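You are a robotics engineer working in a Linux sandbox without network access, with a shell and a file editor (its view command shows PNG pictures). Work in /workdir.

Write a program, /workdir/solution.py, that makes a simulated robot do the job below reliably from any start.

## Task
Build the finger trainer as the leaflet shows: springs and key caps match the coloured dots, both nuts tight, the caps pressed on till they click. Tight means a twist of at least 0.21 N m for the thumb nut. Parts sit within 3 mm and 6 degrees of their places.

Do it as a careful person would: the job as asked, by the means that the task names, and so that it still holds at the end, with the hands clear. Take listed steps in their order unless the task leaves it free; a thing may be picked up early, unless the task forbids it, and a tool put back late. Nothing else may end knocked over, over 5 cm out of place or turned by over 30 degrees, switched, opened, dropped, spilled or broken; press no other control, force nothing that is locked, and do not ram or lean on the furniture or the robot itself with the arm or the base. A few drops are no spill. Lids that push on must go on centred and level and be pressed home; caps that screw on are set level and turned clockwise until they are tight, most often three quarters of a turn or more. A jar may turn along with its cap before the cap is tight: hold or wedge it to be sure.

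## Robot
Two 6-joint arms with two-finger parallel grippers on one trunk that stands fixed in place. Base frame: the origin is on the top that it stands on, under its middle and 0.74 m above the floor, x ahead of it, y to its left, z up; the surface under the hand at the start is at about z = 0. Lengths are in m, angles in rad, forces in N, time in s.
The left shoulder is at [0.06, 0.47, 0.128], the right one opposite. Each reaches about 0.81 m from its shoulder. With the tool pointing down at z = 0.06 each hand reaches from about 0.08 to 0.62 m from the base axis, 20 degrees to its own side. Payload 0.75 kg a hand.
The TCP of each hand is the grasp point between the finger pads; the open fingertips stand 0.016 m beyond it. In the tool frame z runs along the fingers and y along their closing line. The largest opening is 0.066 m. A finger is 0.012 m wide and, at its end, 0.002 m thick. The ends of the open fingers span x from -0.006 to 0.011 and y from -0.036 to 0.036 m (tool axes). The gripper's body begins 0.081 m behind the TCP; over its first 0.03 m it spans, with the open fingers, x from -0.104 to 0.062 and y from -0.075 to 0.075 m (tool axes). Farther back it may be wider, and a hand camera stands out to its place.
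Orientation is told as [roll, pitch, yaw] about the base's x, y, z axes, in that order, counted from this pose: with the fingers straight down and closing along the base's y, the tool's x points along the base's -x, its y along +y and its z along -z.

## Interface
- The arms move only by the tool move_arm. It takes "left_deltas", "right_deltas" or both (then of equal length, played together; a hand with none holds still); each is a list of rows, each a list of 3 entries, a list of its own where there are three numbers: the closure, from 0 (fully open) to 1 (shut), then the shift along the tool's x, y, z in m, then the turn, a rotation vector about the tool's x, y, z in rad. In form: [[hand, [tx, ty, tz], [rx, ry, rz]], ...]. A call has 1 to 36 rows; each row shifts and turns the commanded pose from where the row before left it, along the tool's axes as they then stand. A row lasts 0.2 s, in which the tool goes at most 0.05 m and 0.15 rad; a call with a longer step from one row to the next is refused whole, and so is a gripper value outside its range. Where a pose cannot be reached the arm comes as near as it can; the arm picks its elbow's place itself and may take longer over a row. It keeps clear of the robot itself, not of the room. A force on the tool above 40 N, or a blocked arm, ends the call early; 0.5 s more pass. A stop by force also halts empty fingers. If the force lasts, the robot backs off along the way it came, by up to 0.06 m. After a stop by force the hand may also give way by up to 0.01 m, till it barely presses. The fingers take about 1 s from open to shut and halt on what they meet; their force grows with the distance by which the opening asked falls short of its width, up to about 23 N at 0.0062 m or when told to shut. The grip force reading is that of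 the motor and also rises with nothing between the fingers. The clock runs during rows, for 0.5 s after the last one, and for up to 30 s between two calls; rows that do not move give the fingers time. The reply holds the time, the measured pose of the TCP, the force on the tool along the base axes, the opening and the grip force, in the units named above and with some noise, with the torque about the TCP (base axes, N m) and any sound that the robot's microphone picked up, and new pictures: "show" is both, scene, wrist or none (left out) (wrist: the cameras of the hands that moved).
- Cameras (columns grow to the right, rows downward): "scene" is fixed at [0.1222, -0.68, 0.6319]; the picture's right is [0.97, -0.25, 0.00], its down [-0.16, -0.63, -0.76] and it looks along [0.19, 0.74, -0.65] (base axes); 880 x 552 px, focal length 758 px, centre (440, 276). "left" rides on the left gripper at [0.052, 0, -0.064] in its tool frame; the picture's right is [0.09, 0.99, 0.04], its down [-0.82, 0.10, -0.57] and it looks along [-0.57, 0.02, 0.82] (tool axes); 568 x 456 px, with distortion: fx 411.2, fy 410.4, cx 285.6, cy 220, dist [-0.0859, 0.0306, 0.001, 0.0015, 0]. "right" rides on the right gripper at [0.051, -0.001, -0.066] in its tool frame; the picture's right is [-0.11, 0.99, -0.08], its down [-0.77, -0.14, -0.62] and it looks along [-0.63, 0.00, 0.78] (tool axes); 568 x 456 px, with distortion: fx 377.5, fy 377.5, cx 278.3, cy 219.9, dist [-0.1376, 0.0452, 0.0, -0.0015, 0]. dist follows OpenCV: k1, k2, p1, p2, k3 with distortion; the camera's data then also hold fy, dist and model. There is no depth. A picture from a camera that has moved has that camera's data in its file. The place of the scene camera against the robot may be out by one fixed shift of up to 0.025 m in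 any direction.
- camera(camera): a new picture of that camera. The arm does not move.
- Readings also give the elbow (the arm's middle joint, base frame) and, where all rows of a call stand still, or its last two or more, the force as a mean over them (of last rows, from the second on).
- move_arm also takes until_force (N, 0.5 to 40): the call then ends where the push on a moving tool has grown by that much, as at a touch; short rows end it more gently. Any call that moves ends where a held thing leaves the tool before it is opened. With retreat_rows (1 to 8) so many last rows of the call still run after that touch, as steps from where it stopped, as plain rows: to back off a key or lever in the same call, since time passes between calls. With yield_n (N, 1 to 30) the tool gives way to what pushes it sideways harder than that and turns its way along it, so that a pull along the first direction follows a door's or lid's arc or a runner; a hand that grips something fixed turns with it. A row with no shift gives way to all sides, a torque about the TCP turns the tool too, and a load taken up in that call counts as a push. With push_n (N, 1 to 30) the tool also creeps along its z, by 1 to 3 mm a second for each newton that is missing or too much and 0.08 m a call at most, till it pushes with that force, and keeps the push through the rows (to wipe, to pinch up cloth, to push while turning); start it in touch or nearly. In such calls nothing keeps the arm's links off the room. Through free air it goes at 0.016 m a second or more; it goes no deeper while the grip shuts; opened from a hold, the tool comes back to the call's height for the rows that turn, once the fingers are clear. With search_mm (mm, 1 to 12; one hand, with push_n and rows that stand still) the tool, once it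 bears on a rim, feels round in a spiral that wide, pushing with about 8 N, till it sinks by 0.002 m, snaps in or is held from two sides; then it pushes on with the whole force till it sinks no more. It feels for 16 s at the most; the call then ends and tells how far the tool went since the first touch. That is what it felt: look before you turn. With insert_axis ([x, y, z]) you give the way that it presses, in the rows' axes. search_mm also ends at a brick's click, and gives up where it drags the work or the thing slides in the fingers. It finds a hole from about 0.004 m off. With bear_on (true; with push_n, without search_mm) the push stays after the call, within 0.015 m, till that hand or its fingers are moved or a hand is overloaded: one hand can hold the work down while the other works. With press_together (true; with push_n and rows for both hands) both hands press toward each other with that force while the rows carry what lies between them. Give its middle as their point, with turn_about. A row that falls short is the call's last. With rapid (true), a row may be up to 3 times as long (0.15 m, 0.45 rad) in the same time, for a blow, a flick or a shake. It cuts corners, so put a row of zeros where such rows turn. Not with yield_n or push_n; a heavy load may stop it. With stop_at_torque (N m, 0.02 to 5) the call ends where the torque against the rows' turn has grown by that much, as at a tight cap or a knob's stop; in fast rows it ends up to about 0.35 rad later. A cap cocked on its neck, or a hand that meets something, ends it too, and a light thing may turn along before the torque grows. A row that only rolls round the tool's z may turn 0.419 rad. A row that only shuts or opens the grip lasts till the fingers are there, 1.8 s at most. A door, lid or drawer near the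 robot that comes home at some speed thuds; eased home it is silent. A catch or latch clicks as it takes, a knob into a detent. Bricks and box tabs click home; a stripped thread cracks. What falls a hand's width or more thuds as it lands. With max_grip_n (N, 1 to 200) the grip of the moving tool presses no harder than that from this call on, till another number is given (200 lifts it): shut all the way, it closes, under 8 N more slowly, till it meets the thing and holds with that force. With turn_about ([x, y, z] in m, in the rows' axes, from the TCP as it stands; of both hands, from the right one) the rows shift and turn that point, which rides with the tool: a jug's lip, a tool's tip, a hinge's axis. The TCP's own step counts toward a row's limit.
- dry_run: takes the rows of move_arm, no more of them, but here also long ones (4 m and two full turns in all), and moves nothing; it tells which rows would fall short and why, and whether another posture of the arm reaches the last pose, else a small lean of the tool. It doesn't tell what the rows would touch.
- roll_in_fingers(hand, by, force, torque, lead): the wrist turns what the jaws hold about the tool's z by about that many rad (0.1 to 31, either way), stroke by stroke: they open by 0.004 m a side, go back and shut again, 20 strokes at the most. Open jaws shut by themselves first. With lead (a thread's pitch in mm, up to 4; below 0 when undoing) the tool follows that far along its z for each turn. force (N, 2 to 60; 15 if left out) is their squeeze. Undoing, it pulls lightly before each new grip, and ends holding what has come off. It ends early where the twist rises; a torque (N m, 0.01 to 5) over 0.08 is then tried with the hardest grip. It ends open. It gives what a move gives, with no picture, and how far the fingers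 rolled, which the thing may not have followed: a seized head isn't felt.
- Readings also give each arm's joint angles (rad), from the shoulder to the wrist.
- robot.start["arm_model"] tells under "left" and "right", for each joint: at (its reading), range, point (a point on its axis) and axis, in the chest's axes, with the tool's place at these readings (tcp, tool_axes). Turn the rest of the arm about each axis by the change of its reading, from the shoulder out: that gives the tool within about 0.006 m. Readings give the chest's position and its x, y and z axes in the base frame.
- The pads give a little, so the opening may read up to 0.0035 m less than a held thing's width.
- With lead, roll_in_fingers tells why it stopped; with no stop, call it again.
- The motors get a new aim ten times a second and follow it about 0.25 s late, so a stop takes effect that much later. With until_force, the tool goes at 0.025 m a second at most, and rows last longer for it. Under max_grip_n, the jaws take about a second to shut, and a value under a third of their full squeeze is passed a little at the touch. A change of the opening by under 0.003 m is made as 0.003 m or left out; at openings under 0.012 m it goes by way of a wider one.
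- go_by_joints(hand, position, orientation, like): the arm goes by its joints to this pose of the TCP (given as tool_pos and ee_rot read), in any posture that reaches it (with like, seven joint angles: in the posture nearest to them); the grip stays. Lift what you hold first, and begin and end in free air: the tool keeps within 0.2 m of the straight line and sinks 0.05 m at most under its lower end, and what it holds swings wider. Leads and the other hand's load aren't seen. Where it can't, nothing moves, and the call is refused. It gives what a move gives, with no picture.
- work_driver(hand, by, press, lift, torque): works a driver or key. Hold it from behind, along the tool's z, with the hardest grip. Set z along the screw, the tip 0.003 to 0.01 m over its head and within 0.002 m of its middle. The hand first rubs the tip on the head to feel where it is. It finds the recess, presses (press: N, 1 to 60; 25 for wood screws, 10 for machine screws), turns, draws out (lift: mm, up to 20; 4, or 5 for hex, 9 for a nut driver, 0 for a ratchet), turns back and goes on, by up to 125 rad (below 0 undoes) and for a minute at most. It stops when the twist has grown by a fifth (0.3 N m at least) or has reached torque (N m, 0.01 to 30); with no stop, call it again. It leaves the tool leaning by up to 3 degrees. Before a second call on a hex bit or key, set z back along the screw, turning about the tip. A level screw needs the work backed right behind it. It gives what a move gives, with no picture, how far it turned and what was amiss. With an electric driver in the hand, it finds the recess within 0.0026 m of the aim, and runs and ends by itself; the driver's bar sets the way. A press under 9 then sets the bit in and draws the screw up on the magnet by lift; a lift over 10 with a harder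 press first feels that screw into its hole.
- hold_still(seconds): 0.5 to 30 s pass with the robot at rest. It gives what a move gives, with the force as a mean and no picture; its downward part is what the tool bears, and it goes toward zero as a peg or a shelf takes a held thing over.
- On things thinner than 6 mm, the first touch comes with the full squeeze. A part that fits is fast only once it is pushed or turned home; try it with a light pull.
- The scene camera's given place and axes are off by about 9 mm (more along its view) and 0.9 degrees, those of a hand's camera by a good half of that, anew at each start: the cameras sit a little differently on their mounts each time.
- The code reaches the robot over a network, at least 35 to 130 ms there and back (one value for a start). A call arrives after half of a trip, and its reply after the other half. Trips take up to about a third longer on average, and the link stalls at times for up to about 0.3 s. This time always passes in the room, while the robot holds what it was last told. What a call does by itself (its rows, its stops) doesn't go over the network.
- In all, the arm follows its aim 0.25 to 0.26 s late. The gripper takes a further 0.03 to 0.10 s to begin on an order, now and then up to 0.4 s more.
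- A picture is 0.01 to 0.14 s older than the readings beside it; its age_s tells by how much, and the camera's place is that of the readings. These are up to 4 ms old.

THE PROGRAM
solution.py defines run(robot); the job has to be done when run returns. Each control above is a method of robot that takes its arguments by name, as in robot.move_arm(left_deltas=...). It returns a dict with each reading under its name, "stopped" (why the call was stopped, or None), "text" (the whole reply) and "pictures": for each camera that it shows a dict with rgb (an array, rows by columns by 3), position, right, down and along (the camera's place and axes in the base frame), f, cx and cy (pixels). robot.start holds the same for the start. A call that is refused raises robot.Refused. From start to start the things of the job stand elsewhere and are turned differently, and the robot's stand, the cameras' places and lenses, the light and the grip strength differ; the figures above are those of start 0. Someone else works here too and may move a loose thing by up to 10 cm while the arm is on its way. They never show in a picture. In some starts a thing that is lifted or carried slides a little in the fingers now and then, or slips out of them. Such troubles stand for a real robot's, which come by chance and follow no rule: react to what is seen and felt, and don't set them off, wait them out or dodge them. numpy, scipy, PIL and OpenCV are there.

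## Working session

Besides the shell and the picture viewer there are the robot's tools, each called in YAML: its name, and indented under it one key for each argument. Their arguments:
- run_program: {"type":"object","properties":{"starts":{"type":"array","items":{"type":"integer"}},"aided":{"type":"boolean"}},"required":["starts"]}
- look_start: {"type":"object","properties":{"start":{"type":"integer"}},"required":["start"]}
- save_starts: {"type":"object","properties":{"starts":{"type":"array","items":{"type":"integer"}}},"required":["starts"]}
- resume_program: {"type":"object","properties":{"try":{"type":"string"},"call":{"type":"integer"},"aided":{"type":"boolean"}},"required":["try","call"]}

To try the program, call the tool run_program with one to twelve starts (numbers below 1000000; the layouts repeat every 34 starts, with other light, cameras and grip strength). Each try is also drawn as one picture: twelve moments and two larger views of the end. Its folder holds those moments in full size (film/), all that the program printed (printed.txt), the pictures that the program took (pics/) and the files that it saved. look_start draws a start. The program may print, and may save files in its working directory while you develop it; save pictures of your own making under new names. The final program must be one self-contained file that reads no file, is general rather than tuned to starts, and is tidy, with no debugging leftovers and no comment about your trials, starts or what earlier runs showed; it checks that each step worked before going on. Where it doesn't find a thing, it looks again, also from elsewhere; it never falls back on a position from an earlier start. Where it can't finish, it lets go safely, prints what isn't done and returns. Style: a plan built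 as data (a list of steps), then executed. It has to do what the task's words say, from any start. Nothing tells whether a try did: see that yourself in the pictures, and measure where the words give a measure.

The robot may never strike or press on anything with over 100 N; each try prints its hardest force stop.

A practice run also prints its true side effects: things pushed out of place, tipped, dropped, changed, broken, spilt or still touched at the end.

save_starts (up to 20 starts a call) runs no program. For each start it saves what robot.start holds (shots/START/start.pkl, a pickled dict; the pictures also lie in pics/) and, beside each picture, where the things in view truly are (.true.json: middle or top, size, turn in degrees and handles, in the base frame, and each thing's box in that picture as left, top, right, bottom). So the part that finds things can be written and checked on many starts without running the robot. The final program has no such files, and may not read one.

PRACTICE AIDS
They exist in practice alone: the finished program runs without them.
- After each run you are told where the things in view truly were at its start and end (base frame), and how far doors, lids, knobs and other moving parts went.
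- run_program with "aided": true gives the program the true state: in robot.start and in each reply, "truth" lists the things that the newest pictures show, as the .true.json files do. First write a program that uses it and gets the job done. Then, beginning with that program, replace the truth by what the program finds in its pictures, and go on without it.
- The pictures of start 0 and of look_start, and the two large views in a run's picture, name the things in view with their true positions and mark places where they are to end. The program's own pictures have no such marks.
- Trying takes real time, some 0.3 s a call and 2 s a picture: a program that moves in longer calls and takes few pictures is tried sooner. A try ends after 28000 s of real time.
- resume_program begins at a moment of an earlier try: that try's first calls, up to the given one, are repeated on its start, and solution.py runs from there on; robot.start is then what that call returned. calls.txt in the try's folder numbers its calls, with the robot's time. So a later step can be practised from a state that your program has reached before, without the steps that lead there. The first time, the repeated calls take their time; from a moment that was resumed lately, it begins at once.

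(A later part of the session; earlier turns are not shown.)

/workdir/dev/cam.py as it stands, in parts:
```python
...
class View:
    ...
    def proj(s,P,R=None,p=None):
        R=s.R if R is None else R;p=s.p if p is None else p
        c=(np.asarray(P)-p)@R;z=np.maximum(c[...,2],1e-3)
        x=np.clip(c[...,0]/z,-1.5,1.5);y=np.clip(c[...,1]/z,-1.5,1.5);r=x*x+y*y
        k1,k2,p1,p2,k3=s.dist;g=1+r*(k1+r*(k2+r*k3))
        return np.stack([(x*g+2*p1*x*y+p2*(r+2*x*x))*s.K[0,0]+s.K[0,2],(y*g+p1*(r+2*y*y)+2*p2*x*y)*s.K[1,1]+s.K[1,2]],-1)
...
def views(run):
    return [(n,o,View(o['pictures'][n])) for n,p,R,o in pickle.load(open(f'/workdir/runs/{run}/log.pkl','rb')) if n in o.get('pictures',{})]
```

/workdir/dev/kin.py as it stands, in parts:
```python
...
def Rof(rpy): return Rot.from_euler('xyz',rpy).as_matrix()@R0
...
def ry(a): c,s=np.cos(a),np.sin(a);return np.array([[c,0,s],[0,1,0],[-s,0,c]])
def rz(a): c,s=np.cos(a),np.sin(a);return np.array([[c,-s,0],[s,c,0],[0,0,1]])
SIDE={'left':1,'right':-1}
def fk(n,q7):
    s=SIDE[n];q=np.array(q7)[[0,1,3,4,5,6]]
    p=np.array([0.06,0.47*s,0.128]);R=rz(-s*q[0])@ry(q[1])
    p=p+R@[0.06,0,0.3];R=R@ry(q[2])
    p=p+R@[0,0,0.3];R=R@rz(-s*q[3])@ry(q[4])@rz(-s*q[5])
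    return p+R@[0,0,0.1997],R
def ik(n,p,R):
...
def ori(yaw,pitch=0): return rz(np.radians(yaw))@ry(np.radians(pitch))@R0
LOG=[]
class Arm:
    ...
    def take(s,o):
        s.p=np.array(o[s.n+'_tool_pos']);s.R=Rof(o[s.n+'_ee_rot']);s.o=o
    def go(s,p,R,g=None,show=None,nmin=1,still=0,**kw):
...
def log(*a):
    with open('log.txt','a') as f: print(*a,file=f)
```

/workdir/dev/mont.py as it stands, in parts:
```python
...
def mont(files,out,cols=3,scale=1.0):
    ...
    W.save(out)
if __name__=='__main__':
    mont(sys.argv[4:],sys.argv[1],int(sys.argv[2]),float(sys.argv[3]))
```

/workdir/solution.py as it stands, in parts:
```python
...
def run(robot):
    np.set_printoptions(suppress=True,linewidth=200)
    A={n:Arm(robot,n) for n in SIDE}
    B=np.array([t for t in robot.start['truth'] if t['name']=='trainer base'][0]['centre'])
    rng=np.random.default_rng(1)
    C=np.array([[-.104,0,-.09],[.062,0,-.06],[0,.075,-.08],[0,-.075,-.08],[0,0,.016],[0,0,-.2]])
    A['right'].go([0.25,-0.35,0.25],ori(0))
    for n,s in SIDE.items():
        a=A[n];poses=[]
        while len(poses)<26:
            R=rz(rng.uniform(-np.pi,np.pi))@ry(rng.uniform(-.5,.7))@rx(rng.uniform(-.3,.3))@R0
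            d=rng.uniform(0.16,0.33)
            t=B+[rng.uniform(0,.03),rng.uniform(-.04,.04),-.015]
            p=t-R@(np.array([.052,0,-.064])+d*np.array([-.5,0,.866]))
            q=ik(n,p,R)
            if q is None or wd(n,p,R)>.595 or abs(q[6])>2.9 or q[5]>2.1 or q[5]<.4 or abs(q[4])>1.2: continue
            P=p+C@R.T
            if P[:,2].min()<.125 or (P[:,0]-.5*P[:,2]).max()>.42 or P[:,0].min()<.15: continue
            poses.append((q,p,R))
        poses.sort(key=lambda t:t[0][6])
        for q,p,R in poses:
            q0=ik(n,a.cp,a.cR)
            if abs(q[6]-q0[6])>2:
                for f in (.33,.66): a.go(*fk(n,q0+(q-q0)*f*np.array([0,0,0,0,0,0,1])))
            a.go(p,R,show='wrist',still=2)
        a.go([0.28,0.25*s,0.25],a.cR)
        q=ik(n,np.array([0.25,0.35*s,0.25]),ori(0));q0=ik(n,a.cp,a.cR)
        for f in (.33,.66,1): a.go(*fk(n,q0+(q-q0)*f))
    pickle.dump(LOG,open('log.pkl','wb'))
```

View /workdir/view/a.png

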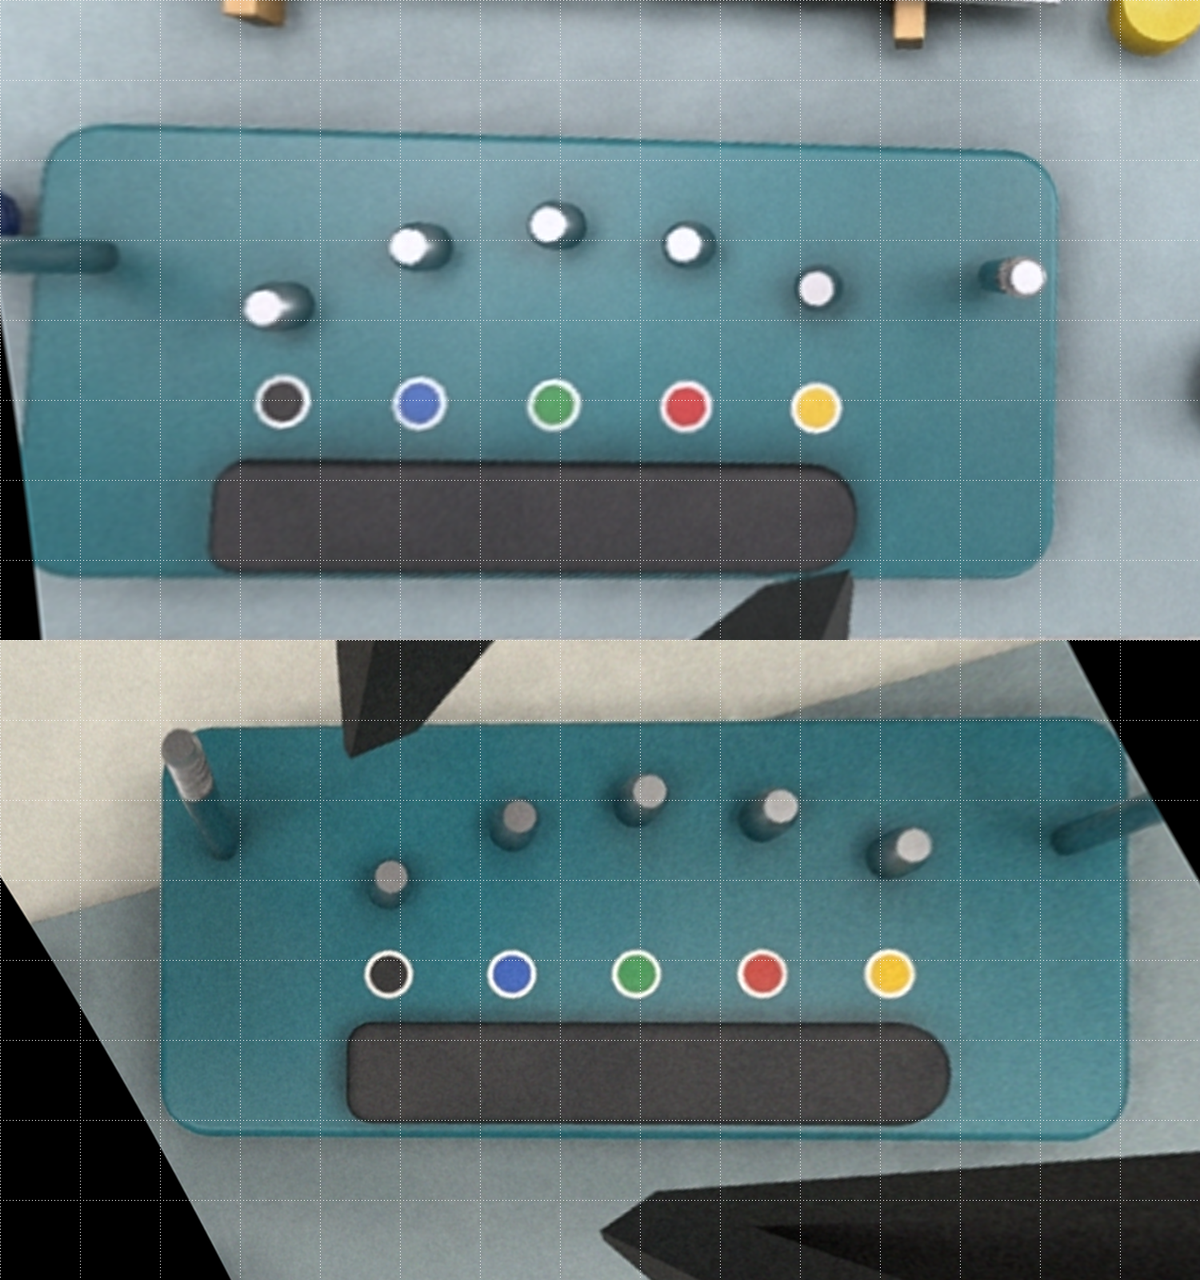

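```bash
cd /workdir; cat > dev/geo.py <<'E'
import sys; sys.path.insert(0,'/workdir/dev')
from kin import *;from cam import *;from mont import mont
from scipy.optimize import least_squares
from scipy import ndimage as ni
G0=dict(du=33,dv=-11,r_in=4.9,r_out=6.4,pz=10,pr=4.2,sr=3.2,sz=56.5,su0=-110,su1=110,sv0=22,sv1=22,oz=-1.5,
        **{f'pu{i}':33*(i-2) for i in range(5)},**{f'pv{i}':v for i,v in enumerate((13,28,34,30,20))},d0=0)
def circ(c,r,n):
    a=np.arange(n)*2*np.pi/n
    return np.array(c)+r*np.c_[np.cos(a),np.sin(a),0*a],np.c_[-np.sin(a),np.cos(a),0*a]
def model(G):
    F=[]
    for i in range(5):
        F.append((*circ([G['d0']+G['du']*(i-2),G['dv'],0],G['r_out'],20),1))
    for i in range(5):
        F.append((*circ([G[f'pu{i}'],G[f'pv{i}'],G['pz']],G['pr'],20),1))
    for i in range(2): F.append((*circ([G[f'su{i}'],G[f'sv{i}'],G['sz']],G['sr'],20),0))
    for a,b in (((-110,-55),(110,-55)),((125,-42),(125,42)),((110,55),(-110,55)),((-125,42),(-125,-42))):
        a=np.r_[a,G['oz']];b=np.r_[b,G['oz']];t=np.linspace(0,1,20)[:,None]
        F.append((a+(b-a)*t,np.tile((b-a)/np.linalg.norm(b-a),(20,1)),0))
    return np.concatenate([f[0] for f in F])/1e3,np.concatenate([f[1] for f in F]),np.concatenate([[f[2]]*20 for f in F])
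def edges(img,uv,n,pol,L,dark):
    t=np.arange(-L-1,L+1.01,.5);q=(uv[:,None]+n[:,None]*t[:,None]).astype(np.float32)
    c=cv2.remap(img,q[...,0],q[...,1],cv2.INTER_LINEAR);d=(c[:,2:]-c[:,:-2])
    m=np.where(pol[:,None]==0,np.linalg.norm(d,axis=2),-d.sum(2)/1.7*pol[:,None])
    pk=(m[:,1:-1]>=m[:,:-2])&(m[:,1:-1]>m[:,2:]);tt=t[2:-2]
    k=np.argmax(pk*m[:,1:-1]*np.exp(-.5*(tt/L)**2),1);i=np.arange(len(k))
    a,b,e=m[i,k],m[i,k+1],m[i,k+2]
    off=tt[k]+.25*(a-e)/np.minimum(a-2*b+e,-1e-6)
    bad=cv2.remap(dark,q[...,0],q[...,1],cv2.INTER_NEAREST,borderValue=1).max(1)>0
    return off,pk[i,k]&(b>5)&~bad
def pose(x,R,p): return R@Rot.from_rotvec(x[:3]).as_matrix(),p+x[3:6]
def match(v,M,L):
    P,T,pol=M;uv=v.proj(P);t=v.proj(P+T*1e-4)-uv;t/=np.linalg.norm(t,axis=1)[:,None]+1e-12;n=np.c_[-t[:,1],t[:,0]]
    off,ok=edges(v.img,uv,n,pol,L,v.dark)
    N=np.c_[T[:,1],-T[:,0],0*T[:,0]]
    ok[240:]&=(((v.p-P)*N).sum(1)<0)[240:]
    return uv+n*np.where(ok,off,0)[:,None],n,ok
def prep(run):
    V=views(run);b=[t for t in V[0][1]['truth'] if t['name']=='trainer base'][0];s=b['size'][0]/.25
    Rb=rz(np.radians(b['yaw']));pb=np.array([*b['centre'][:2],b['foot_top_z'][0]+.02*s]);out=[]
    for n in SIDE:
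        mx=np.percentile([v.rgb.max(2) for m,o,v in V if m==n],80,axis=0)
        dark=cv2.dilate((mx<85).astype(np.uint8),np.ones((7,7)))
        for m,o,v in V:
            if m!=n: continue
            v.n=n;v.o=o;v.R0,v.p0=v.R,v.p;v.s=s;v.Rb=Rb;v.pb=pb;v.run=run
            v.R=Rb.T@v.R;v.p=Rb.T@(v.p-pb)/s;v.dark=dark;v.img=cv2.GaussianBlur(v.rgb.astype(np.float32),(0,0),.6)
            g=np.stack(np.meshgrid(np.arange(-150,150,.5),np.arange(-90,70,.5)),-1)/1e3
            uv=v.proj(np.concatenate([g,0*g[...,:1]],-1)).astype(np.float32)
            im=cv2.remap(v.img.min(2),uv[...,0],uv[...,1],cv2.INTER_LINEAR,borderMode=cv2.BORDER_REPLICATE)
            A=np.arange(12)*np.pi/6
            sh=lambda r,a:ni.shift(im,(-r*2*np.sin(a),-r*2*np.cos(a)),order=0)
            sc=np.sort([np.maximum.reduce([sh(r,a) for r in (5,5.6,6.2)])-np.maximum(sh(2.5,a),sh(8.5,a)) for a in A],0)[:4].mean(0)
            ys,xs=np.nonzero((sc==ni.maximum_filter(sc,25))&(sc>25));C=g[ys,xs]
            if len(C)<3: continue
            col=cv2.remap(v.img,uv[ys,xs,0][None],uv[ys,xs,1][None],1)[0]
            ids=[0 if np.ptp(c)<25 else 1 if c.argmax()==2 else 4 if c[0]>1.5*c[2] and c[1]>.6*c[0] else 2 if c.argmax()==1 else 3 for c in col]
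            if len(set(ids))<len(ids): continue
            D=np.array([[33*(i-2),-11,0] for i in ids])/1e3;R,p=v.R,v.p
            r=least_squares(lambda x:np.r_[(v.proj(D,*pose(x,R,p))-uv[ys,xs]).ravel(),x[:3]/.05,x[3:]/.01],np.zeros(6))
            if r.cost>15: continue
            v.R,v.p=pose(r.x,R,p);M=model(G0)
            for L in (8,6,4,3,2):
                e,nn,ok=match(v,M,L);R,p=v.R,v.p
                r=least_squares(lambda x:np.r_[((v.proj(M[0],*pose(x,R,p))-e)*nn).sum(1)[ok],x[:3]/.05,x[3:]/.01],np.zeros(6),loss='cauchy',f_scale=L/4)
                v.R,v.p=pose(r.x,R,p)
            out.append(v)
    return out
if __name__=='__main__':
    np.set_printoptions(suppress=True,linewidth=200,precision=2)
    V=sum([prep(f'006_start{r}') for r in (12,16,3,21,13,7)],[]);print(len(V))
    G=dict(G0);keys=list(G)
    for it in range(10):
        M=model(G);Ms=[model({**G,k:G[k]+.01})[0] for k in keys];H=np.eye(len(keys))*1e-3;gr=np.zeros(len(keys));st=[];rs=[]
        for v in V:
            e,nn,ok=match(v,M,3 if it<4 else 2);f=lambda P,x:((v.proj(P,*pose(x,v.R,v.p))-e)*nn).sum(1)
            z=np.zeros(6);r=f(M[0],z);w=ok/(1+(r/.4)**2)
            A=np.array([(f(M[0],d)-r)/1e-5 for d in np.eye(6)*1e-5]).T;B=np.array([(f(P,z)-r)/.01 for P in Ms]).T
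            Ai=np.linalg.inv(A.T@(A*w[:,None])+np.eye(6));AB=A.T@(B*w[:,None]);Ar=A.T@(w*r)
            H+=B.T@(B*w[:,None])-AB.T@Ai@AB;gr+=B.T@(w*r)-AB.T@Ai@Ar;st.append((Ai,AB,Ar));rs.append(np.where(ok,abs(r),np.nan));v.cov=Ai;v.q=np.median(abs(r[ok]));v.cnt=w.sum()
        d=-np.linalg.solve(H,gr)
        for k,x in zip(keys,d): G[k]+=x
        for v,(Ai,AB,Ar) in zip(V,st): v.R,v.p=pose(-Ai@(Ar+AB@d),v.R,v.p)
    print(np.nanmedian(np.array(rs).reshape(len(V),-1,20),axis=(0,2)));print({k:round(float(x),2) for k,x in G.items()})
    ims=[]
    for v in V[::23][:9]:
        im=v.rgb.copy()
        for u in v.proj(M[0]): cv2.circle(im,tuple(np.round(u).astype(int)),0,(255,0,0))
        ims.append(im)
    mont(ims,'/workdir/view/a.png',3,1)
    for v in V: del v.img,v.dark; v.o={k:x for k,x in v.o.items() if k!='pictures'};v.rgb=None
    pickle.dump(V,open('/workdir/dev/poses.pkl','wb'))
E
time python3 dev/geo.py
```

```text
310
[0.2  0.16 0.17 0.16 0.15 0.13 0.11 0.11 0.11 0.12 0.82 0.8  0.27 0.28 0.27 0.29]
{'du': 32.34, 'dv': -12.16, 'r_in': 4.9, 'r_out': 6.47, 'pz': 8.79, 'pr': 4.09, 'sr': 3.07, 'sz': 55.07, 'su0': -108.89, 'su1': 108.82, 'sv0': 21.19, 'sv1': 21.24, 'oz': -1.25, 'pu0': -64.83, 'pu1': -32.5, 'pu2': -0.19, 'pu3': 32.13, 'pu4': 64.45, 'pv0': 11.13, 'pv1': 26.29, 'pv2': 32.36, 'pv3': 28.32, 'pv4': 18.22, 'd0': -0.19}
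real	1m4.892s
user	1m2.151s
sys	0m2.661s
```

View /workdir/view/a.png

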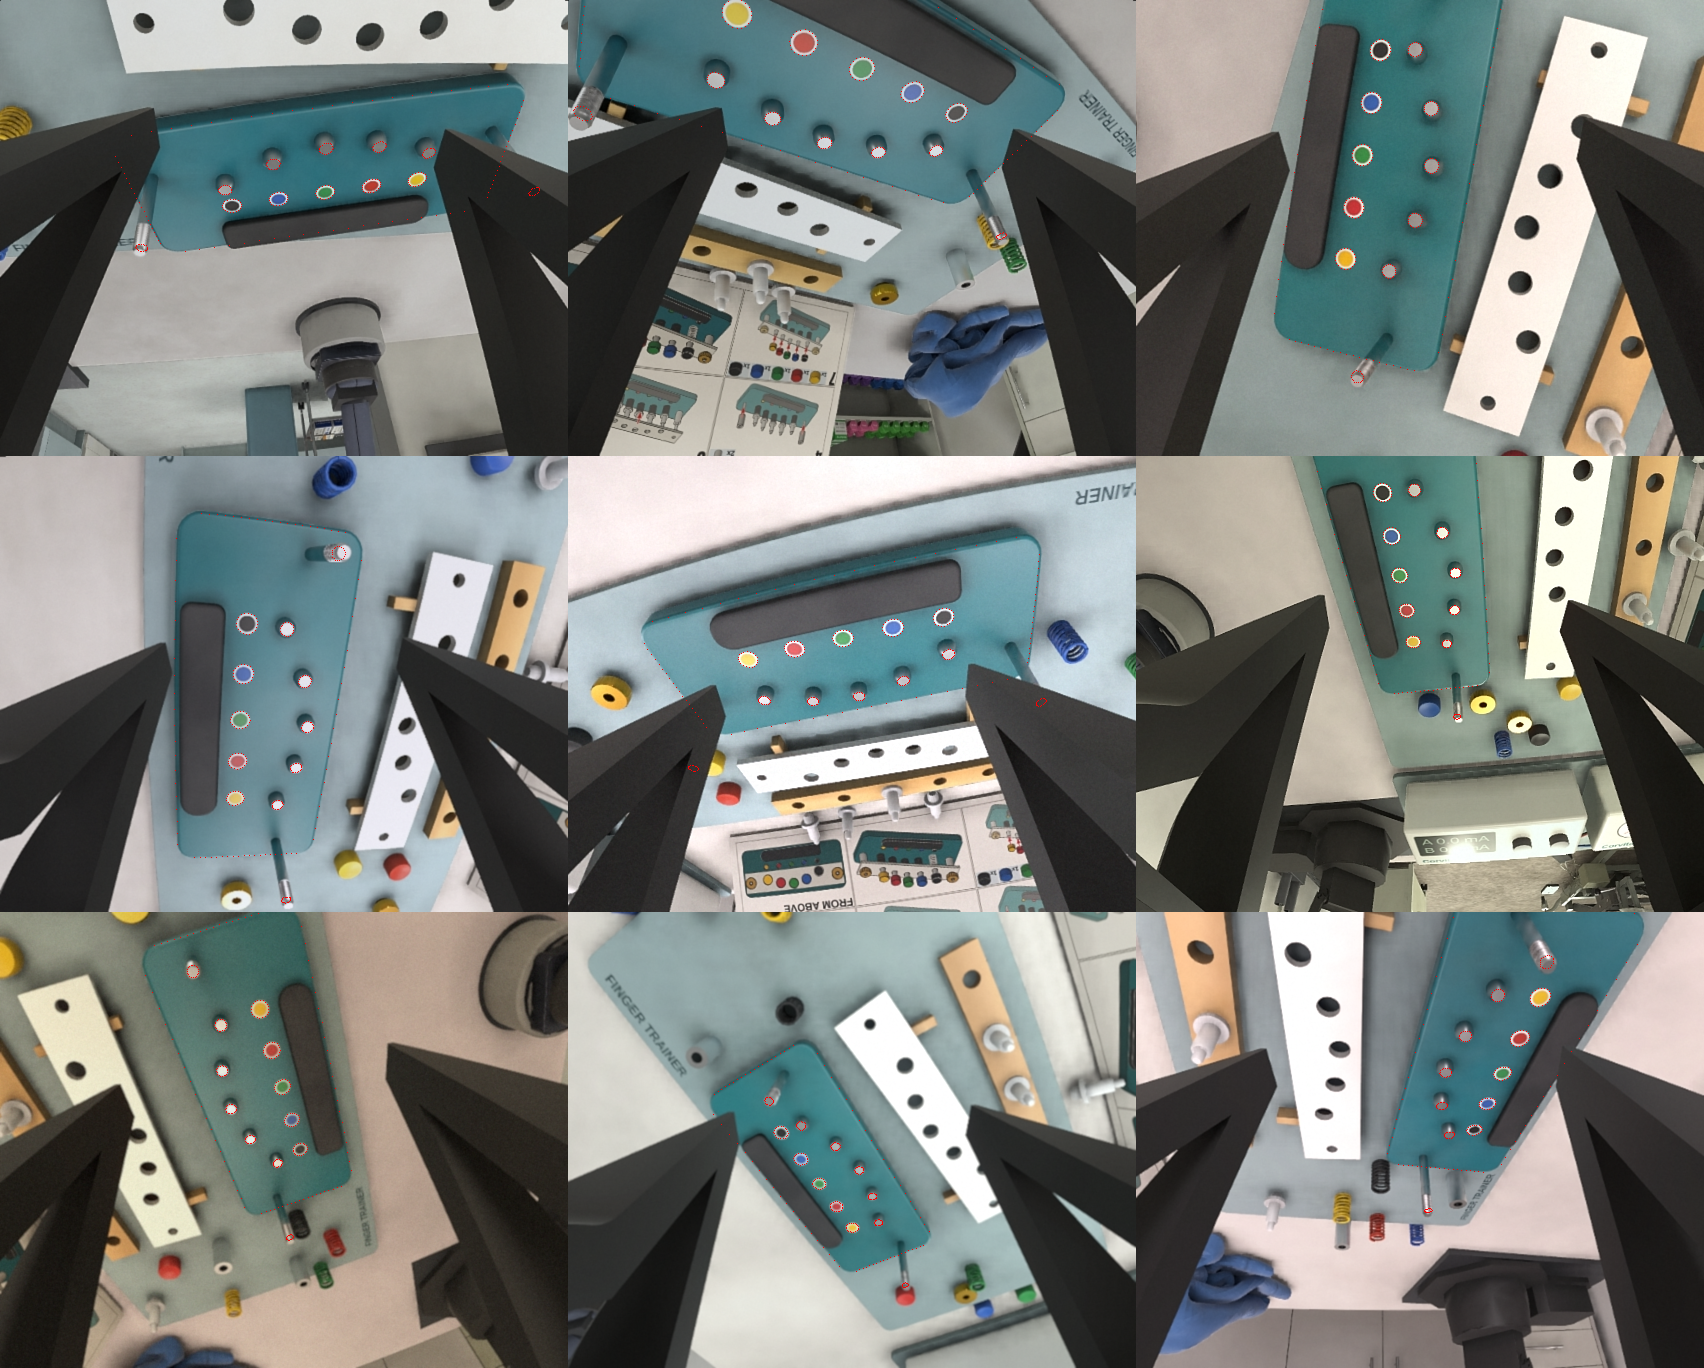

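```bash
cd /workdir; python3 - <<'E'
import re
s=open('dev/geo.py').read()
s=s.replace("G0=dict(du=33,dv=-11,r_in=4.9,r_out=6.4,pz=10,pr=4.2,sr=3.2,sz=56.5,su0=-110,su1=110,sv0=22,sv1=22,oz=-1.5,","G0=dict(du=32,dv=-12,r_out=6.4,pz=8.7,pr=4.05,sr=3.2,sz=57.2,su0=-108,su1=108,sv0=21,sv1=21,oz=-1.2,ou0=-123.5,ou1=124,ov0=-54.4,ov1=54.4,")
s=s.replace("33*(i-2) for","32*(i-2) for").replace("(13,28,34,30,20)","(11,26,32,28,18)").replace("[33*(i-2),-11,0]","[32*(i-2),-12,0]")
s=s.replace("(((-110,-55),(110,-55)),((125,-42),(125,42)),((110,55),(-110,55)),((-125,42),(-125,-42)))","(((-108,G['ov0']),(108,G['ov0'])),((G['ou1'],-40),(G['ou1'],40)),((108,G['ov1']),(-108,G['ov1'])),((G['ou0'],40),(G['ou0'],-40)))")
s=s.replace("keys=list(G)","keys=[k for k in G if k not in ('du','dv','d0')]").replace("ok[240:]&=(((v.p-P)*N).sum(1)<0)[240:]","ok[200:]&=(((v.p-P)*N).sum(1)<0)[200:]")
open('dev/geo.py','w').write(s)
E
python3 dev/geo.py
cat > dev/kfit.py <<'E'
import sys; sys.path.insert(0,'/workdir/dev')
from kin import *;from cam import *
from scipy.optimize import least_squares
np.set_printoptions(suppress=True,linewidth=200,precision=2)
V=pickle.load(open('/workdir/dev/poses.pkl','rb'))
def chain(n,q):
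    s=SIDE[n];p0=np.array([0.06,0.47*s,0.128]);R1=rz(q[0]);R2=R1@ry(q[1]);p1=p0+R2@[.06,0,.3];R3=R2@ry(q[2]);p2=p1+R3@[0,0,.3];R4=R3@rz(q[3]);R5=R4@ry(q[4]);R6=R5@rz(q[5])
    ax=[R1[:,2],R2[:,1],R3[:,1],R4[:,2],R5[:,1],R6[:,2]];pt=[p0,p0,p1,p2,p2,p2]
    com=[(0,p0),(.79,p0+R2@[.02,0,.226]),(.32,p1+R3@[0,0,.106]),(.41,p1+R3@[0,0,.251]),(.115,p2+R5@[-.01,0,.047]),(.6,p2+R6@[-.024,0,.113])]
    tau=[sum(ax[j]@np.cross(c-pt[j],[0,0,-9.81*m]) for m,c in com[j:]) for j in range(6)]
    return p2+R6@[0,0,.1997],R6,np.array(tau)
def q6(n,o):
    q=ik(n,np.array(o[n+'_tool_pos']),Rof(o[n+'_ee_rot']));s=SIDE[n]
    return q[[0,1,3,4,5,6]]*[-s,1,1,-s,1,-s]
if __name__=='__main__':
  for run in sorted({v.run for v in V}):
    W=[v for v in V if v.run==run and v.q<.3 and v.cnt>140]
    for v in W:
        v.qq=q6(v.n,v.o);p,R,v.tau=chain(v.n,v.qq);v.cR=R.T@v.R0;v.cp=R.T@(v.p0-p)
    for mode in sys.argv[1:]:
        def res(x,rep=False):
            out=[];E=[]
            for v in W:
                a=x[5:][:24] if v.n=='left' else x[29:]
                dq=a[:6]+('c' in mode)*a[12:18]*v.tau+('b' in mode)*a[18:24]*np.tanh(v.tau/.03)
                p,R,_=chain(v.n,v.qq+dq);Rc=R@v.cR@Rot.from_rotvec(a[6:9]).as_matrix();pc=p+R@(v.cp+a[9:12])
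                Rb=v.Rb@rz(x[3]);Rm=Rb@v.R;pm=Rb@v.p*v.s*(1+x[4])+v.pb+x[:3]
                e=Rot.from_matrix(Rm@Rc.T).as_rotvec();tg=v.pb+x[:3];t=pm+Rm@Rc.T@(tg-pc)-tg
                out+=[e/.003,t/.0005];E.append(np.r_[np.degrees(e),t*1e3])
            if rep: return np.array(E)
            return np.r_[np.concatenate(out),x/np.r_[[.0005]*3,.006,.02,([.04]*6+[.006]*3+[.003]*3+[.05]*6+[.02]*6)*2]]
        r=least_squares(res,np.zeros(53),max_nfev=5);E=res(r.x,True)
        print(run,mode,len(W),'rms',np.sqrt((E**2).mean(0)),'base',r.x[:3]*1e3,np.degrees(r.x[3]).round(2),r.x[4].round(4))
        if mode==sys.argv[-1]:
          for a in (r.x[5:29],r.x[29:]): print('   off',np.degrees(a[:6]),'cam',np.degrees(a[6:9]),a[9:12]*1e3,'c',np.degrees(a[13:18]),'b',np.degrees(a[19:24]))
E
time python3 dev/kfit.py o c cb
```

```text
310
[0.19 0.15 0.16 0.15 0.13 0.1  0.09 0.1  0.09 0.1  0.17 0.14 0.18 0.16 0.12 0.13]
{'du': 32.0, 'dv': -12.0, 'r_out': 6.4, 'pz': 8.68, 'pr': 4.05, 'sr': 3.05, 'sz': 58.78, 'su0': -107.96, 'su1': 107.96, 'sv0': 22.01, 'sv1': 22.03, 'oz': -1.78, 'ou0': -124.56, 'ou1': 124.61, 'ov0': -54.49, 'ov1': 54.63, 'pu0': -63.98, 'pu1': -32.0, 'pu2': -0.01, 'pu3': 31.99, 'pu4': 63.99, 'pv0': 11.01, 'pv1': 26.01, 'pv2': 32.02, 'pv3': 28.02, 'pv4': 18.02, 'd0': 0.0}
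006_start12 o 50 rms [0.14 0.13 0.06 0.29 0.28 0.32] base [-3.07  1.13 -2.08] 0.22 0.0009
006_start12 c 50 rms [0.12 0.15 0.07 0.26 0.24 0.28] base [-1.72  0.35 -1.77] 0.18 0.0005
006_start12 cb 50 rms [0.12 0.15 0.07 0.26 0.24 0.28] base [-1.7   0.32 -1.74] 0.18 0.0005
   off [-0.16  0.75 -0.43  1.7   1.29  1.39] cam [0.05 0.19 0.16] [-0.47  1.76 -4.35] c [-0.06  0.07 -0.62 -0.24  0.39] b [ 0.19 -0.11  0.    0.02  0.07]
   off [ 0.85  0.1   0.27 -1.43 -0.89 -1.09] cam [ 0.03 -0.35 -0.32] [-5.67  1.37  1.49] c [-0.02 -0.05 -0.12  0.   -0.19] b [ 0.03  0.07 -0.01 -0.06 -0.04]
006_start13 o 52 rms [0.12 0.14 0.06 0.24 0.35 0.42] base [-0.5  -1.13 -1.9 ] -1.11 -0.0014
006_start13 c 52 rms [0.11 0.14 0.07 0.29 0.31 0.36] base [-0.05 -0.72 -1.56] -1.0 -0.0019
006_start13 cb 52 rms [0.11 0.14 0.06 0.29 0.31 0.36] base [-0.04 -0.73 -1.55] -1.01 -0.002
   off [-1.29  0.24 -1.59  2.35 -0.81 -1.32] cam [-0.49  0.05 -0.07] [ 9.89  3.38 -3.25] c [ 0.03  0.45 -0.1  -0.31  0.74] b [ 0.06 -0.4   0.    0.02 -0.07]
   off [-0.64  0.5  -0.    0.1   1.46 -0.18] cam [0.18 0.19 0.18] [ 7.62 -3.71 -8.22] c [-0.03 -0.02 -0.66 -0.15  0.18] b [ 0.13 -0.    0.02 -0.    0.02]
006_start16 o 50 rms [0.26 0.2  0.09 0.47 0.44 0.73] base [-3.97 -0.8  -1.52] 0.82 0.0066
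006_start16 c 50 rms [0.27 0.21 0.1  0.46 0.38 0.7 ] base [-2.83 -0.61 -1.52] 0.83 0.0051
006_start16 cb 50 rms [0.27 0.2  0.1  0.43 0.38 0.71] base [-2.86 -0.59 -1.57] 0.84 0.0057
   off [ 1.61  0.09 -0.68 -2.85  2.74 -2.6 ] cam [-0.27  0.29  0.18] [-2.16 -4.13 -2.32] c [-0.03  0.09  0.12  0.64 -0.09] b [ 0.02 -0.17 -0.02 -0.08  0.05]
   off [ 1.55  0.72 -2.28 -4.27  0.58 -0.85] cam [ 0.33  0.03 -0.01] [ 2.12  1.95 -1.78] c [ 0.    0.63 -0.51 -0.26  0.39] b [ 0.18 -0.57  0.02  0.02 -0.01]
006_start21 o 49 rms [0.11 0.15 0.07 0.26 0.25 0.34] base [ 2.86  1.4  -0.02] 0.03 0.0022
006_start21 c 49 rms [0.14 0.14 0.07 0.22 0.22 0.26] base [ 1.92  0.86 -0.41] -0.06 0.0025
006_start21 cb 49 rms [0.14 0.14 0.07 0.22 0.22 0.26] base [ 1.92  0.85 -0.39] -0.06 0.0026
   off [-1.32 -0.01  0.22  3.18 -0.72 -0.06] cam [ 0.25 -0.29 -0.13] [ 7.42 -2.61 -8.73] c [ 0.   -0.18  0.35  0.36 -0.13] b [-0.    0.05  0.    0.01  0.05]
   off [ 0.41 -0.72  0.94  0.68 -2.7   3.87] cam [-0.25  0.33  0.33] [-3.24  3.31  1.65] c [ 0.04 -0.15  0.31 -0.18 -0.28] b [-0.18  0.24  0.01 -0.05 -0.03]
006_start3 o 52 rms [0.21 0.15 0.08 0.24 0.26 0.4 ] base [ 0.17  0.09 -0.98] -0.03 -0.0014
006_start3 c 52 rms [0.21 0.15 0.08 0.25 0.26 0.36] base [-0.24  0.09 -0.75] -0.03 -0.0007
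006_start3 cb 52 rms [0.21 0.15 0.08 0.25 0.26 0.36] base [-0.26  0.08 -0.75] -0.03 -0.0006
   off [ 0.67 -0.22 -0.26 -1.71  0.89  0.85] cam [0.35 0.18 0.18] [ 5.06 -0.5  -6.59] c [0.02 0.03 0.17 0.15 0.51] b [-0.05 -0.06 -0.02 -0.01  0.05]
   off [-0.85 -0.38  1.18  2.31 -0.46 -2.65] cam [0.38 0.27 0.11] [-3.63  3.36  1.25] c [ 0.01 -0.22 -0.22 -0.04  0.12] b [-0.09  0.3   0.01 -0.01 -0.02]
006_start7 o 51 rms [0.07 0.12 0.05 0.19 0.2  0.37] base [0.22 0.35 0.06] -0.69 -0.0002
006_start7 c 51 rms [0.08 0.12 0.05 0.17 0.18 0.26] base [-0.26  0.58  0.17] -0.68 0.0004
006_start7 cb 51 rms [0.08 0.11 0.05 0.17 0.18 0.26] base [-0.27  0.58  0.17] -0.68 0.0003
   off [-0.54 -0.75  0.54  0.39 -1.42  3.71] cam [-0.14 -0.26 -0.16] [ 6.98  2.79 -2.28] c [ 0.05 -0.04  0.11  0.07 -0.2 ] b [-0.19  0.14  0.   -0.35 -0.01]
   off [-1.52 -0.41  0.32  3.5   0.79  1.3 ] cam [0.43 0.24 0.19] [ 1.7   2.6  -6.52] c [ 0.01 -0.1   0.05  0.04 -0.15] b [-0.1   0.08 -0.01 -0.   -0.02]
real	2m6.342s
user	2m13.629s
sys	0m0.081s
```

```bash
cd /workdir
cat dev/kin.py > solution.py; cat >> solution.py <<'E'
def run(robot):
    np.set_printoptions(suppress=True,linewidth=200)
    L=Arm(robot,'left');R=Arm(robot,'right')
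    R.go([0.25,-0.3,0.3],ori(0))
    m=np.array([1,1,0,1,1,1,1.])
    for P,Q in (([0.28,0.06,0.17],ori(0)),([0.3,0.25,0.15],ori(0))):
        P=np.array(P)
        o=robot.go_by_joints(hand='left',position=list(P),orientation=[0,0,0]);L.take(o);L.cp=P;L.cR=Q
        log('gbj',o['clock'],L.p-P,o['left_ee_rot'])
        log(robot.dry_run(left_deltas=[[0,[0,0,0],[0,0,0]]])['text'])
        L.go(P,Q)
        q=ik('left',P,Q)
        for d in [60]+[60+.7*i for i in range(14)]+[70+2*i for i in range(5)]+[78-4*i for i in range(14)]+[26-.7*i for i in range(10)]:
            o=L.go(*fk('left',q+m*d/1e3))
            log('  ##',round(d,1),((ik('left',L.p,L.R)-q)*1e3).round(1)[[0,1,3,4,5,6]],((np.array(o['left_joint angles'])-q)*1e3).round(0)[[0,1,3,4,5,6]],o['left_ft_force'])
    pickle.dump(LOG,open('log.pkl','wb'))
E
```

```text
(no output)
```

run_program:
  starts: [12]

```text
start 12: the program ran to its end; ended at 78 s after 95 calls; force stops 0; side effects: none; picture: runs/007_start12/film.png
truly, at the start (base frame, m): trainer base middle [0.269, 0.055, 0.048], turned -82.0 degrees; black spring middle [0.25, 0.322, 0.022], turned 86.0 degrees; plunger middle [0.489, 0.139, 0.029], turned 27.0 degrees; blue spring middle [0.219, 0.306, 0.022], turned -18.0 degrees; plunger middle [0.459, 0.098, 0.032], turned -153.0 degrees; green spring middle [0.33, 0.311, 0.022], turned 55.0 degrees; plunger middle [0.497, -0.013, 0.029], turned -76.0 degrees; red spring middle [0.336, -0.223, 0.022], turned 8.0 degrees; plunger middle [0.488, 0.076, 0.029], turned 153.0 degrees; yellow spring middle [0.314, 0.254, 0.022], turned -65.0 degrees; plunger middle [0.46, -0.063, 0.032], turned 83.0 degrees; guide plate middle [0.381, 0.042, 0.022], turned 92.0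 degrees; spacer middle [0.371, 0.273, 0.025], turned -170.0 degrees; spacer middle [0.277, 0.295, 0.025], turned 112.0 degrees; black key cap middle [0.291, -0.234, 0.014], turned 146.0 degrees; blue key cap middle [0.402, -0.194, 0.014], turned 91.0 degrees
truly, at the end (base frame, m): trainer base middle [0.269, 0.055, 0.048], turned -82.0 degrees; black spring middle [0.25, 0.322, 0.022], turned 86.0 degrees; plunger middle [0.489, 0.139, 0.029], turned 27.0 degrees; blue spring middle [0.219, 0.306, 0.022], turned -18.0 degrees; plunger middle [0.459, 0.098, 0.032], turned -153.0 degrees; green spring middle [0.33, 0.311, 0.022], turned 55.0 degrees; plunger middle [0.497, -0.013, 0.029], turned -76.0 degrees; red spring middle [0.336, -0.223, 0.022], turned 8.0 degrees; plunger middle [0.488, 0.076, 0.029], turned 153.0 degrees; yellow spring middle [0.314, 0.254, 0.022], turned -65.0 degrees; plunger middle [0.46, -0.063, 0.032], turned 83.0 degrees; guide plate middle [0.381, 0.042, 0.022], turned 92.0 degrees; spacer middle [0.371, 0.273, 0.025], turned -170.0 degrees; spacer middle [0.277, 0.295, 0.025], turned 112.0 degrees; black key cap middle [0.291, -0.234, 0.014], turned 146.0 degrees; blue key cap middle [0.402, -0.194, 0.014], turned 91.0 degrees
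```

```bash
cd /workdir; grep -v '^l \[' runs/007_start12/log.txt | tr -s ' '
```

```text
r [ 250. -300. 300.] err [ 3.5 3.3 -2.2] [0. 0.3 0. ] dq [-2. 17. -8. 3. -6. -2.] F [4.8, 6.0, 3.4] 2.2 1.6 None
gbj 3.2 [ 0.0003 0.0015 -0.0006] [0.003, 0.002, 0.0]
every row is in reach
 ## 60 [58. 63.6 56.1 53.9 54.7 54.1] [58. 67. 52. 54. 57. 53.] [1.1, -1.0, 2.8]
 ## 60.0 [58.3 64.1 57.3 54.9 55.6 54.1] [58. 67. 54. 54. 57. 53.] [1.5, -1.3, 3.2]
 ## 60.7 [60.5 64.2 60.7 55.8 55.6 55.7] [62. 67. 58. 56. 57. 55.] [1.7, -2.9, 3.4]
 ## 61.4 [61.9 67.6 64.9 58.1 60. 62.7] [62. 70. 63. 59. 61. 62.] [-2.4, 5.0, -0.8]
 ## 62.1 [61.8 67.2 65.4 60.7 58.8 62.3] [62. 70. 63. 63. 61. 62.] [1.0, -1.1, 3.8]
 ## 62.8 [61.3 67.7 64.9 62.4 59.8 61.5] [62. 70. 63. 63. 61. 62.] [0.0, 0.3, 1.9]
 ## 63.5 [62.4 68.4 63.9 61. 63.7 62.6] [62. 70. 63. 63. 64. 62.] [-0.8, 3.4, 0.9]
 ## 64.2 [64.5 68.9 63. 61. 64. 62.7] [65. 70. 61. 63. 64. 62.] [1.3, -1.0, 3.3]
 ## 64.9 [64.3 68.6 65.5 62.3 63.6 62.2] [65. 70. 64. 63. 64. 62.] [0.8, -2.6, 3.5]
 ## 65.6 [66.8 68.7 67.6 62. 63.1 64.4] [67. 70. 64. 63. 64. 65.] [1.9, -2.3, 3.7]
 ## 66.3 [66.4 70.8 70.7 62. 63.2 65.4] [67. 74. 66. 63. 66. 65.] [-3.1, 6.1, 0.1]
 ## 67.0 [66.4 70.8 70.7 62. 63.2 65.4] [67. 74. 64. 63. 66. 65.] [0.1, 2.4, 1.1]
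 ## 67.7 [66.9 72.3 68.2 67. 65.2 65.1] [67. 74. 64. 68. 66. 65.] [-1.5, 1.8, 1.1]
 ## 68.4 [67.3 72.5 68.6 67.1 64.6 65.6] [67. 75. 64. 68. 66. 65.] [0.0, 1.1, 2.0]
 ## 69.1 [67.5 72.4 69. 67.2 64.2 65.7] [69. 75. 64. 68. 66. 65.] [0.6, 0.1, 0.8]
 ## 70 [70.5 74.7 67.3 66.5 65.5 66.6] [70. 75. 64. 68. 66. 65.] [-0.1, 0.5, 2.7]
 ## 72 [71.3 78.1 68.5 69. 71.4 75.1] [72. 81. 66. 70. 71. 74.] [0.8, -2.0, 4.1]
 ## 74 [73.2 78.4 71.7 70. 70.4 74.4] [74. 81. 70. 70. 71. 74.] [2.0, -1.7, 3.1]
 ## 76 [75.9 84. 71.6 71. 76. 75.7] [76. 86. 70. 72. 76. 76.] [0.9, -2.2, 2.4]
 ## 78 [78.4 84.1 75.8 71.8 75.9 77.5] [79. 86. 73. 72. 76. 77.] [2.1, -4.0, 4.0]
 ## 78 [79. 84.4 76.7 77.3 75.6 79.2] [79. 86. 75. 79. 76. 77.] [-1.5, 2.4, 0.9]
 ## 74 [78.9 84.1 77. 74.6 76.7 79.4] [79. 86. 75. 75. 78. 77.] [-2.0, 6.1, -0.4]
 ## 70 [75. 83.2 78.4 73.6 74.2 75.7] [76. 86. 75. 73. 74. 76.] [-2.1, 5.8, -0.6]
 ## 66 [69.6 82.5 76.8 69.1 69.8 71.7] [70. 84. 73. 70. 73. 70.] [-3.3, 8.9, -2.3]
 ## 62 [66. 83.8 69.1 62.2 67.6 68.1] [65. 84. 68. 65. 68. 67.] [-2.1, 3.0, -2.2]
 ## 58 [61.5 83.9 63.2 58.4 67.9 64.9] [62. 84. 63. 59. 68. 65.] [-3.5, 6.4, -3.5]
 ## 54 [55.5 82.8 58.9 55.6 65.2 60.1] [56. 84. 58. 56. 66. 60.] [-1.3, 4.7, -2.4]
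 ## 50 [51.1 83.1 59.1 54. 54.8 56.6] [51. 84. 58. 54. 55. 56.] [-2.2, 1.7, -2.7]
 ## 46 [48.8 83.7 49.8 47.3 53.7 50.3] [49. 84. 49. 49. 54. 49.] [0.3, -2.0, -1.6]
 ## 42 [42.5 83.6 48.1 48. 50.8 47.2] [43. 84. 47. 49. 50. 48.] [-1.8, 2.4, -4.4]
 ## 38 [41.7 81.9 40.3 39.8 46.8 46.7] [43. 84. 37. 40. 48. 46.] [0.7, -3.1, -3.1]
 ## 34 [37.3 82.3 35.8 37.4 45.4 36.1] [37. 84. 35. 38. 45. 34.] [0.5, -1.1, -4.0]
 ## 30 [33. 74.3 35.8 33.7 38.9 31.3] [32. 75. 35. 35. 40. 30.] [0.2, -2.9, -2.4]
 ## 26 [31.6 72.1 32.5 24.3 35.6 29.6] [32. 74. 31. 24. 36. 30.] [-0.6, 1.5, -4.9]
 ## 26.0 [31.3 71.1 34. 25.2 33.3 29.3] [32. 74. 30. 24. 36. 30.] [0.3, 0.6, -5.6]
 ## 25.3 [30.2 71.4 30.6 24. 34.6 30.6] [30. 74. 28. 24. 36. 30.] [-0.5, 0.6, -5.0]
 ## 24.6 [27.8 66.4 29.8 25. 31.1 28.6] [29. 68. 28. 24. 33. 29.] [3.0, -5.7, -1.7]
 ## 23.9 [26.7 66.6 29.5 24.9 31.2 27.5] [27. 67. 28. 24. 33. 29.] [-1.1, 0.4, -4.1]
 ## 23.2 [25.6 66. 25.7 24.3 32. 26.7] [27. 67. 24. 24. 33. 27.] [-1.5, 2.8, -5.3]
 ## 22.5 [25.3 66.6 24.2 24.2 33. 26.5] [25. 67. 23. 24. 33. 27.] [-2.0, 2.7, -5.2]
 ## 21.8 [22.7 66.8 24.1 24. 32.9 24.9] [23. 67. 23. 24. 33. 25.] [0.1, -0.1, -4.5]
 ## 21.1 [22.7 66.8 24.1 24. 32.9 24.9] [23. 67. 23. 24. 33. 25.] [-0.2, -0.1, -4.1]
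 ## 20.4 [22.8 62.6 25.5 23.8 25.5 26.6] [23. 63. 23. 24. 26. 25.] [3.2, -5.6, -1.3]
 ## 19.7 [22.8 62.6 25.5 23.8 25.5 26.6] [23. 63. 23. 24. 26. 25.] [3.4, -7.3, -1.0]
gbj 41.0 [ 0.0001 -0.0017 -0.0092] [0.019, 0.03, 0.0]
every row is in reach
 ## 60 [57.7 52.6 62.7 55.7 50.8 57.2] [57. 55. 60. 56. 52. 56.] [1.3, -1.7, 2.9]
 ## 60.0 [58.7 54.2 63.5 57.4 52.6 57.4] [59. 55. 62. 58. 53. 56.] [1.7, -0.8, 3.8]
 ## 60.7 [58.5 56. 67.1 58.2 52.1 56.4] [59. 57. 66. 58. 53. 56.] [1.0, 0.3, 1.7]
 ## 61.4 [60.6 59.5 66.6 56.5 52.7 58.5] [59. 60. 66. 58. 53. 56.] [0.2, 0.3, 1.4]
 ## 62.1 [63.4 58.6 66.9 57. 53.1 61.2] [63. 60. 66. 58. 53. 59.] [1.0, 0.6, 1.9]
 ## 62.8 [61.5 61.1 67.5 64.6 58.3 59.4] [61. 62. 66. 65. 59. 59.] [-2.2, 2.2, 1.3]
 ## 63.5 [61.5 61.1 67.5 64.6 58.3 59.4] [61. 62. 66. 65. 59. 59.] [-1.4, 0.5, 2.1]
 ## 64.2 [62.4 68.9 66.1 63.6 63.1 59.4] [61. 69. 66. 65. 62. 59.] [-3.4, 2.4, -0.5]
 ## 64.9 [63. 68.9 66.5 63.7 62.7 60. ] [63. 71. 66. 65. 62. 59.] [0.5, 0.3, 1.5]
 ## 65.6 [65.2 69. 66.7 64.1 62.2 62. ] [66. 71. 66. 65. 62. 61.] [-0.5, 0.4, 0.1]
 ## 66.3 [65.6 68.5 68.1 64.2 61.4 62.3] [66. 71. 66. 65. 64. 61.] [2.8, -1.4, 3.0]
 ## 67.0 [66.6 69.2 67.4 63. 62.7 63.6] [66. 71. 66. 65. 64. 61.] [2.8, -2.2, 3.5]
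 ## 67.7 [65.5 70.8 68.5 64.4 68.5 61.3] [66. 73. 67. 65. 69. 61.] [-2.0, 3.0, 0.0]
 ## 68.4 [66.8 71.5 68.3 63.3 69.4 62.7] [66. 73. 67. 65. 69. 61.] [0.8, 1.5, 1.4]
 ## 69.1 [67.5 71.6 68.2 63. 69.5 61.5] [66. 73. 67. 65. 69. 61.] [1.3, -0.4, 4.2]
 ## 70 [71.1 71.4 68.3 63.8 69.3 64.9] [70. 73. 67. 65. 69. 64.] [1.6, -0.7, 4.6]
 ## 72 [69.2 74.9 70.7 70.7 71.5 66. ] [70. 76. 69. 72. 73. 64.] [-1.4, 1.4, 0.8]
 ## 74 [73.5 75.2 74.6 70.6 70.7 67.7] [73. 76. 73. 72. 73. 66.] [2.9, -2.2, 3.1]
 ## 76 [76.1 77.3 73.9 71.2 73.7 78.5] [75. 78. 73. 72. 74. 77.] [1.6, -0.6, 1.4]
 ## 78 [76.1 78.7 74.9 77.4 75.1 77.3] [75. 79. 73. 79. 74. 77.] [0.4, -0.9, 3.3]
 ## 78 [76.1 78.7 74.9 77.4 75.1 77.3] [75. 79. 73. 79. 74. 77.] [0.6, -1.3, 2.2]
 ## 74 [74.4 77.5 76.2 78.9 75.8 74.1] [75. 79. 73. 79. 76. 73.] [-1.1, 0.7, 1.4]
 ## 70 [73.8 79.3 74. 69.2 76.8 72.3] [73. 79. 74. 70. 76. 71.] [-1.8, 1.9, 0.1]
 ## 66 [66.1 78.5 75.1 68.6 74.8 67. ] [66. 79. 74. 70. 74. 64.] [-3.5, 2.1, -0.5]
 ## 62 [61.2 78.4 73.2 62. 68.9 60.9] [61. 79. 71. 63. 69. 61.] [-3.2, 3.1, -2.6]
 ## 58 [56.4 78.6 69.1 62.2 61.8 57.2] [57. 79. 67. 63. 62. 57.] [-0.2, 0.2, -2.7]
 ## 54 [55.9 77.7 66.4 54.5 59.4 54.7] [57. 79. 64. 54. 59. 54.] [-2.4, 1.7, -4.0]
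 ## 50 [50.3 77.9 62.8 54.3 51.9 48.2] [50. 79. 60. 54. 53. 47.] [-0.4, -0.4, -3.9]
 ## 46 [46.8 77.2 58.4 48.3 49.5 46.4] [47. 79. 55. 49. 52. 45.] [0.0, -1.0, -5.2]
 ## 42 [43.9 75.9 51.5 41.5 46.7 44.6] [43. 78. 50. 42. 48. 45.] [0.2, -1.7, -4.2]
 ## 38 [35.9 73.3 48.2 40.1 44.4 37.9] [35. 76. 45. 42. 46. 36.] [-1.0, -0.5, -5.2]
 ## 34 [34.3 70.4 42.1 35.9 40.8 31.7] [35. 71. 41. 35. 41. 31.] [-0.6, -0.5, -5.2]
 ## 30 [33. 65.1 39.4 29. 34.2 31.5] [31. 67. 38. 30. 36. 29.] [-0.6, 0.3, -4.7]
 ## 26 [30.5 59.5 37. 25.1 30.2 31. ] [29. 60. 36. 26. 29. 29.] [-0.5, -0.8, -4.0]
 ## 26.0 [30.3 59.7 36.8 25.1 30.2 30.8] [29. 60. 36. 26. 29. 29.] [-0.7, -0.5, -5.0]
 ## 25.3 [28.6 59.3 35.9 24.9 28.7 29.3] [28. 60. 34. 26. 29. 28.] [-1.4, 0.1, -4.7]
 ## 24.6 [28.6 59.3 35.9 24.9 28.7 29.3] [28. 60. 34. 26. 29. 28.] [-0.8, -0.4, -4.9]
 ## 23.9 [27.4 58.8 31. 24.8 28.4 28.5] [26. 60. 29. 26. 29. 26.] [0.1, 0.0, -6.4]
 ## 23.2 [24.2 59.1 26.8 25.9 29.6 25.3] [24. 60. 26. 24. 29. 24.] [0.1, -1.4, -4.2]
 ## 22.5 [22.3 59. 27. 25.7 29.6 23.5] [22. 60. 26. 24. 29. 22.] [0.7, -1.7, -5.1]
 ## 21.8 [21.9 59.5 25.2 24.2 29.5 23.6] [22. 60. 24. 24. 29. 22.] [-0.3, -0.7, -4.0]
 ## 21.1 [21. 57.6 26.1 21. 27.6 21.7] [21. 60. 24. 21. 29. 22.] [1.0, -1.5, -4.3]
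 ## 20.4 [18.9 57.5 25.9 20.7 28. 19.7] [19. 59. 24. 21. 29. 19.] [-1.1, 0.0, -4.9]
 ## 19.7 [18.2 53.8 24.9 21. 22.8 20.4] [19. 55. 24. 21. 24. 19.] [2.2, -3.3, -2.8]
```

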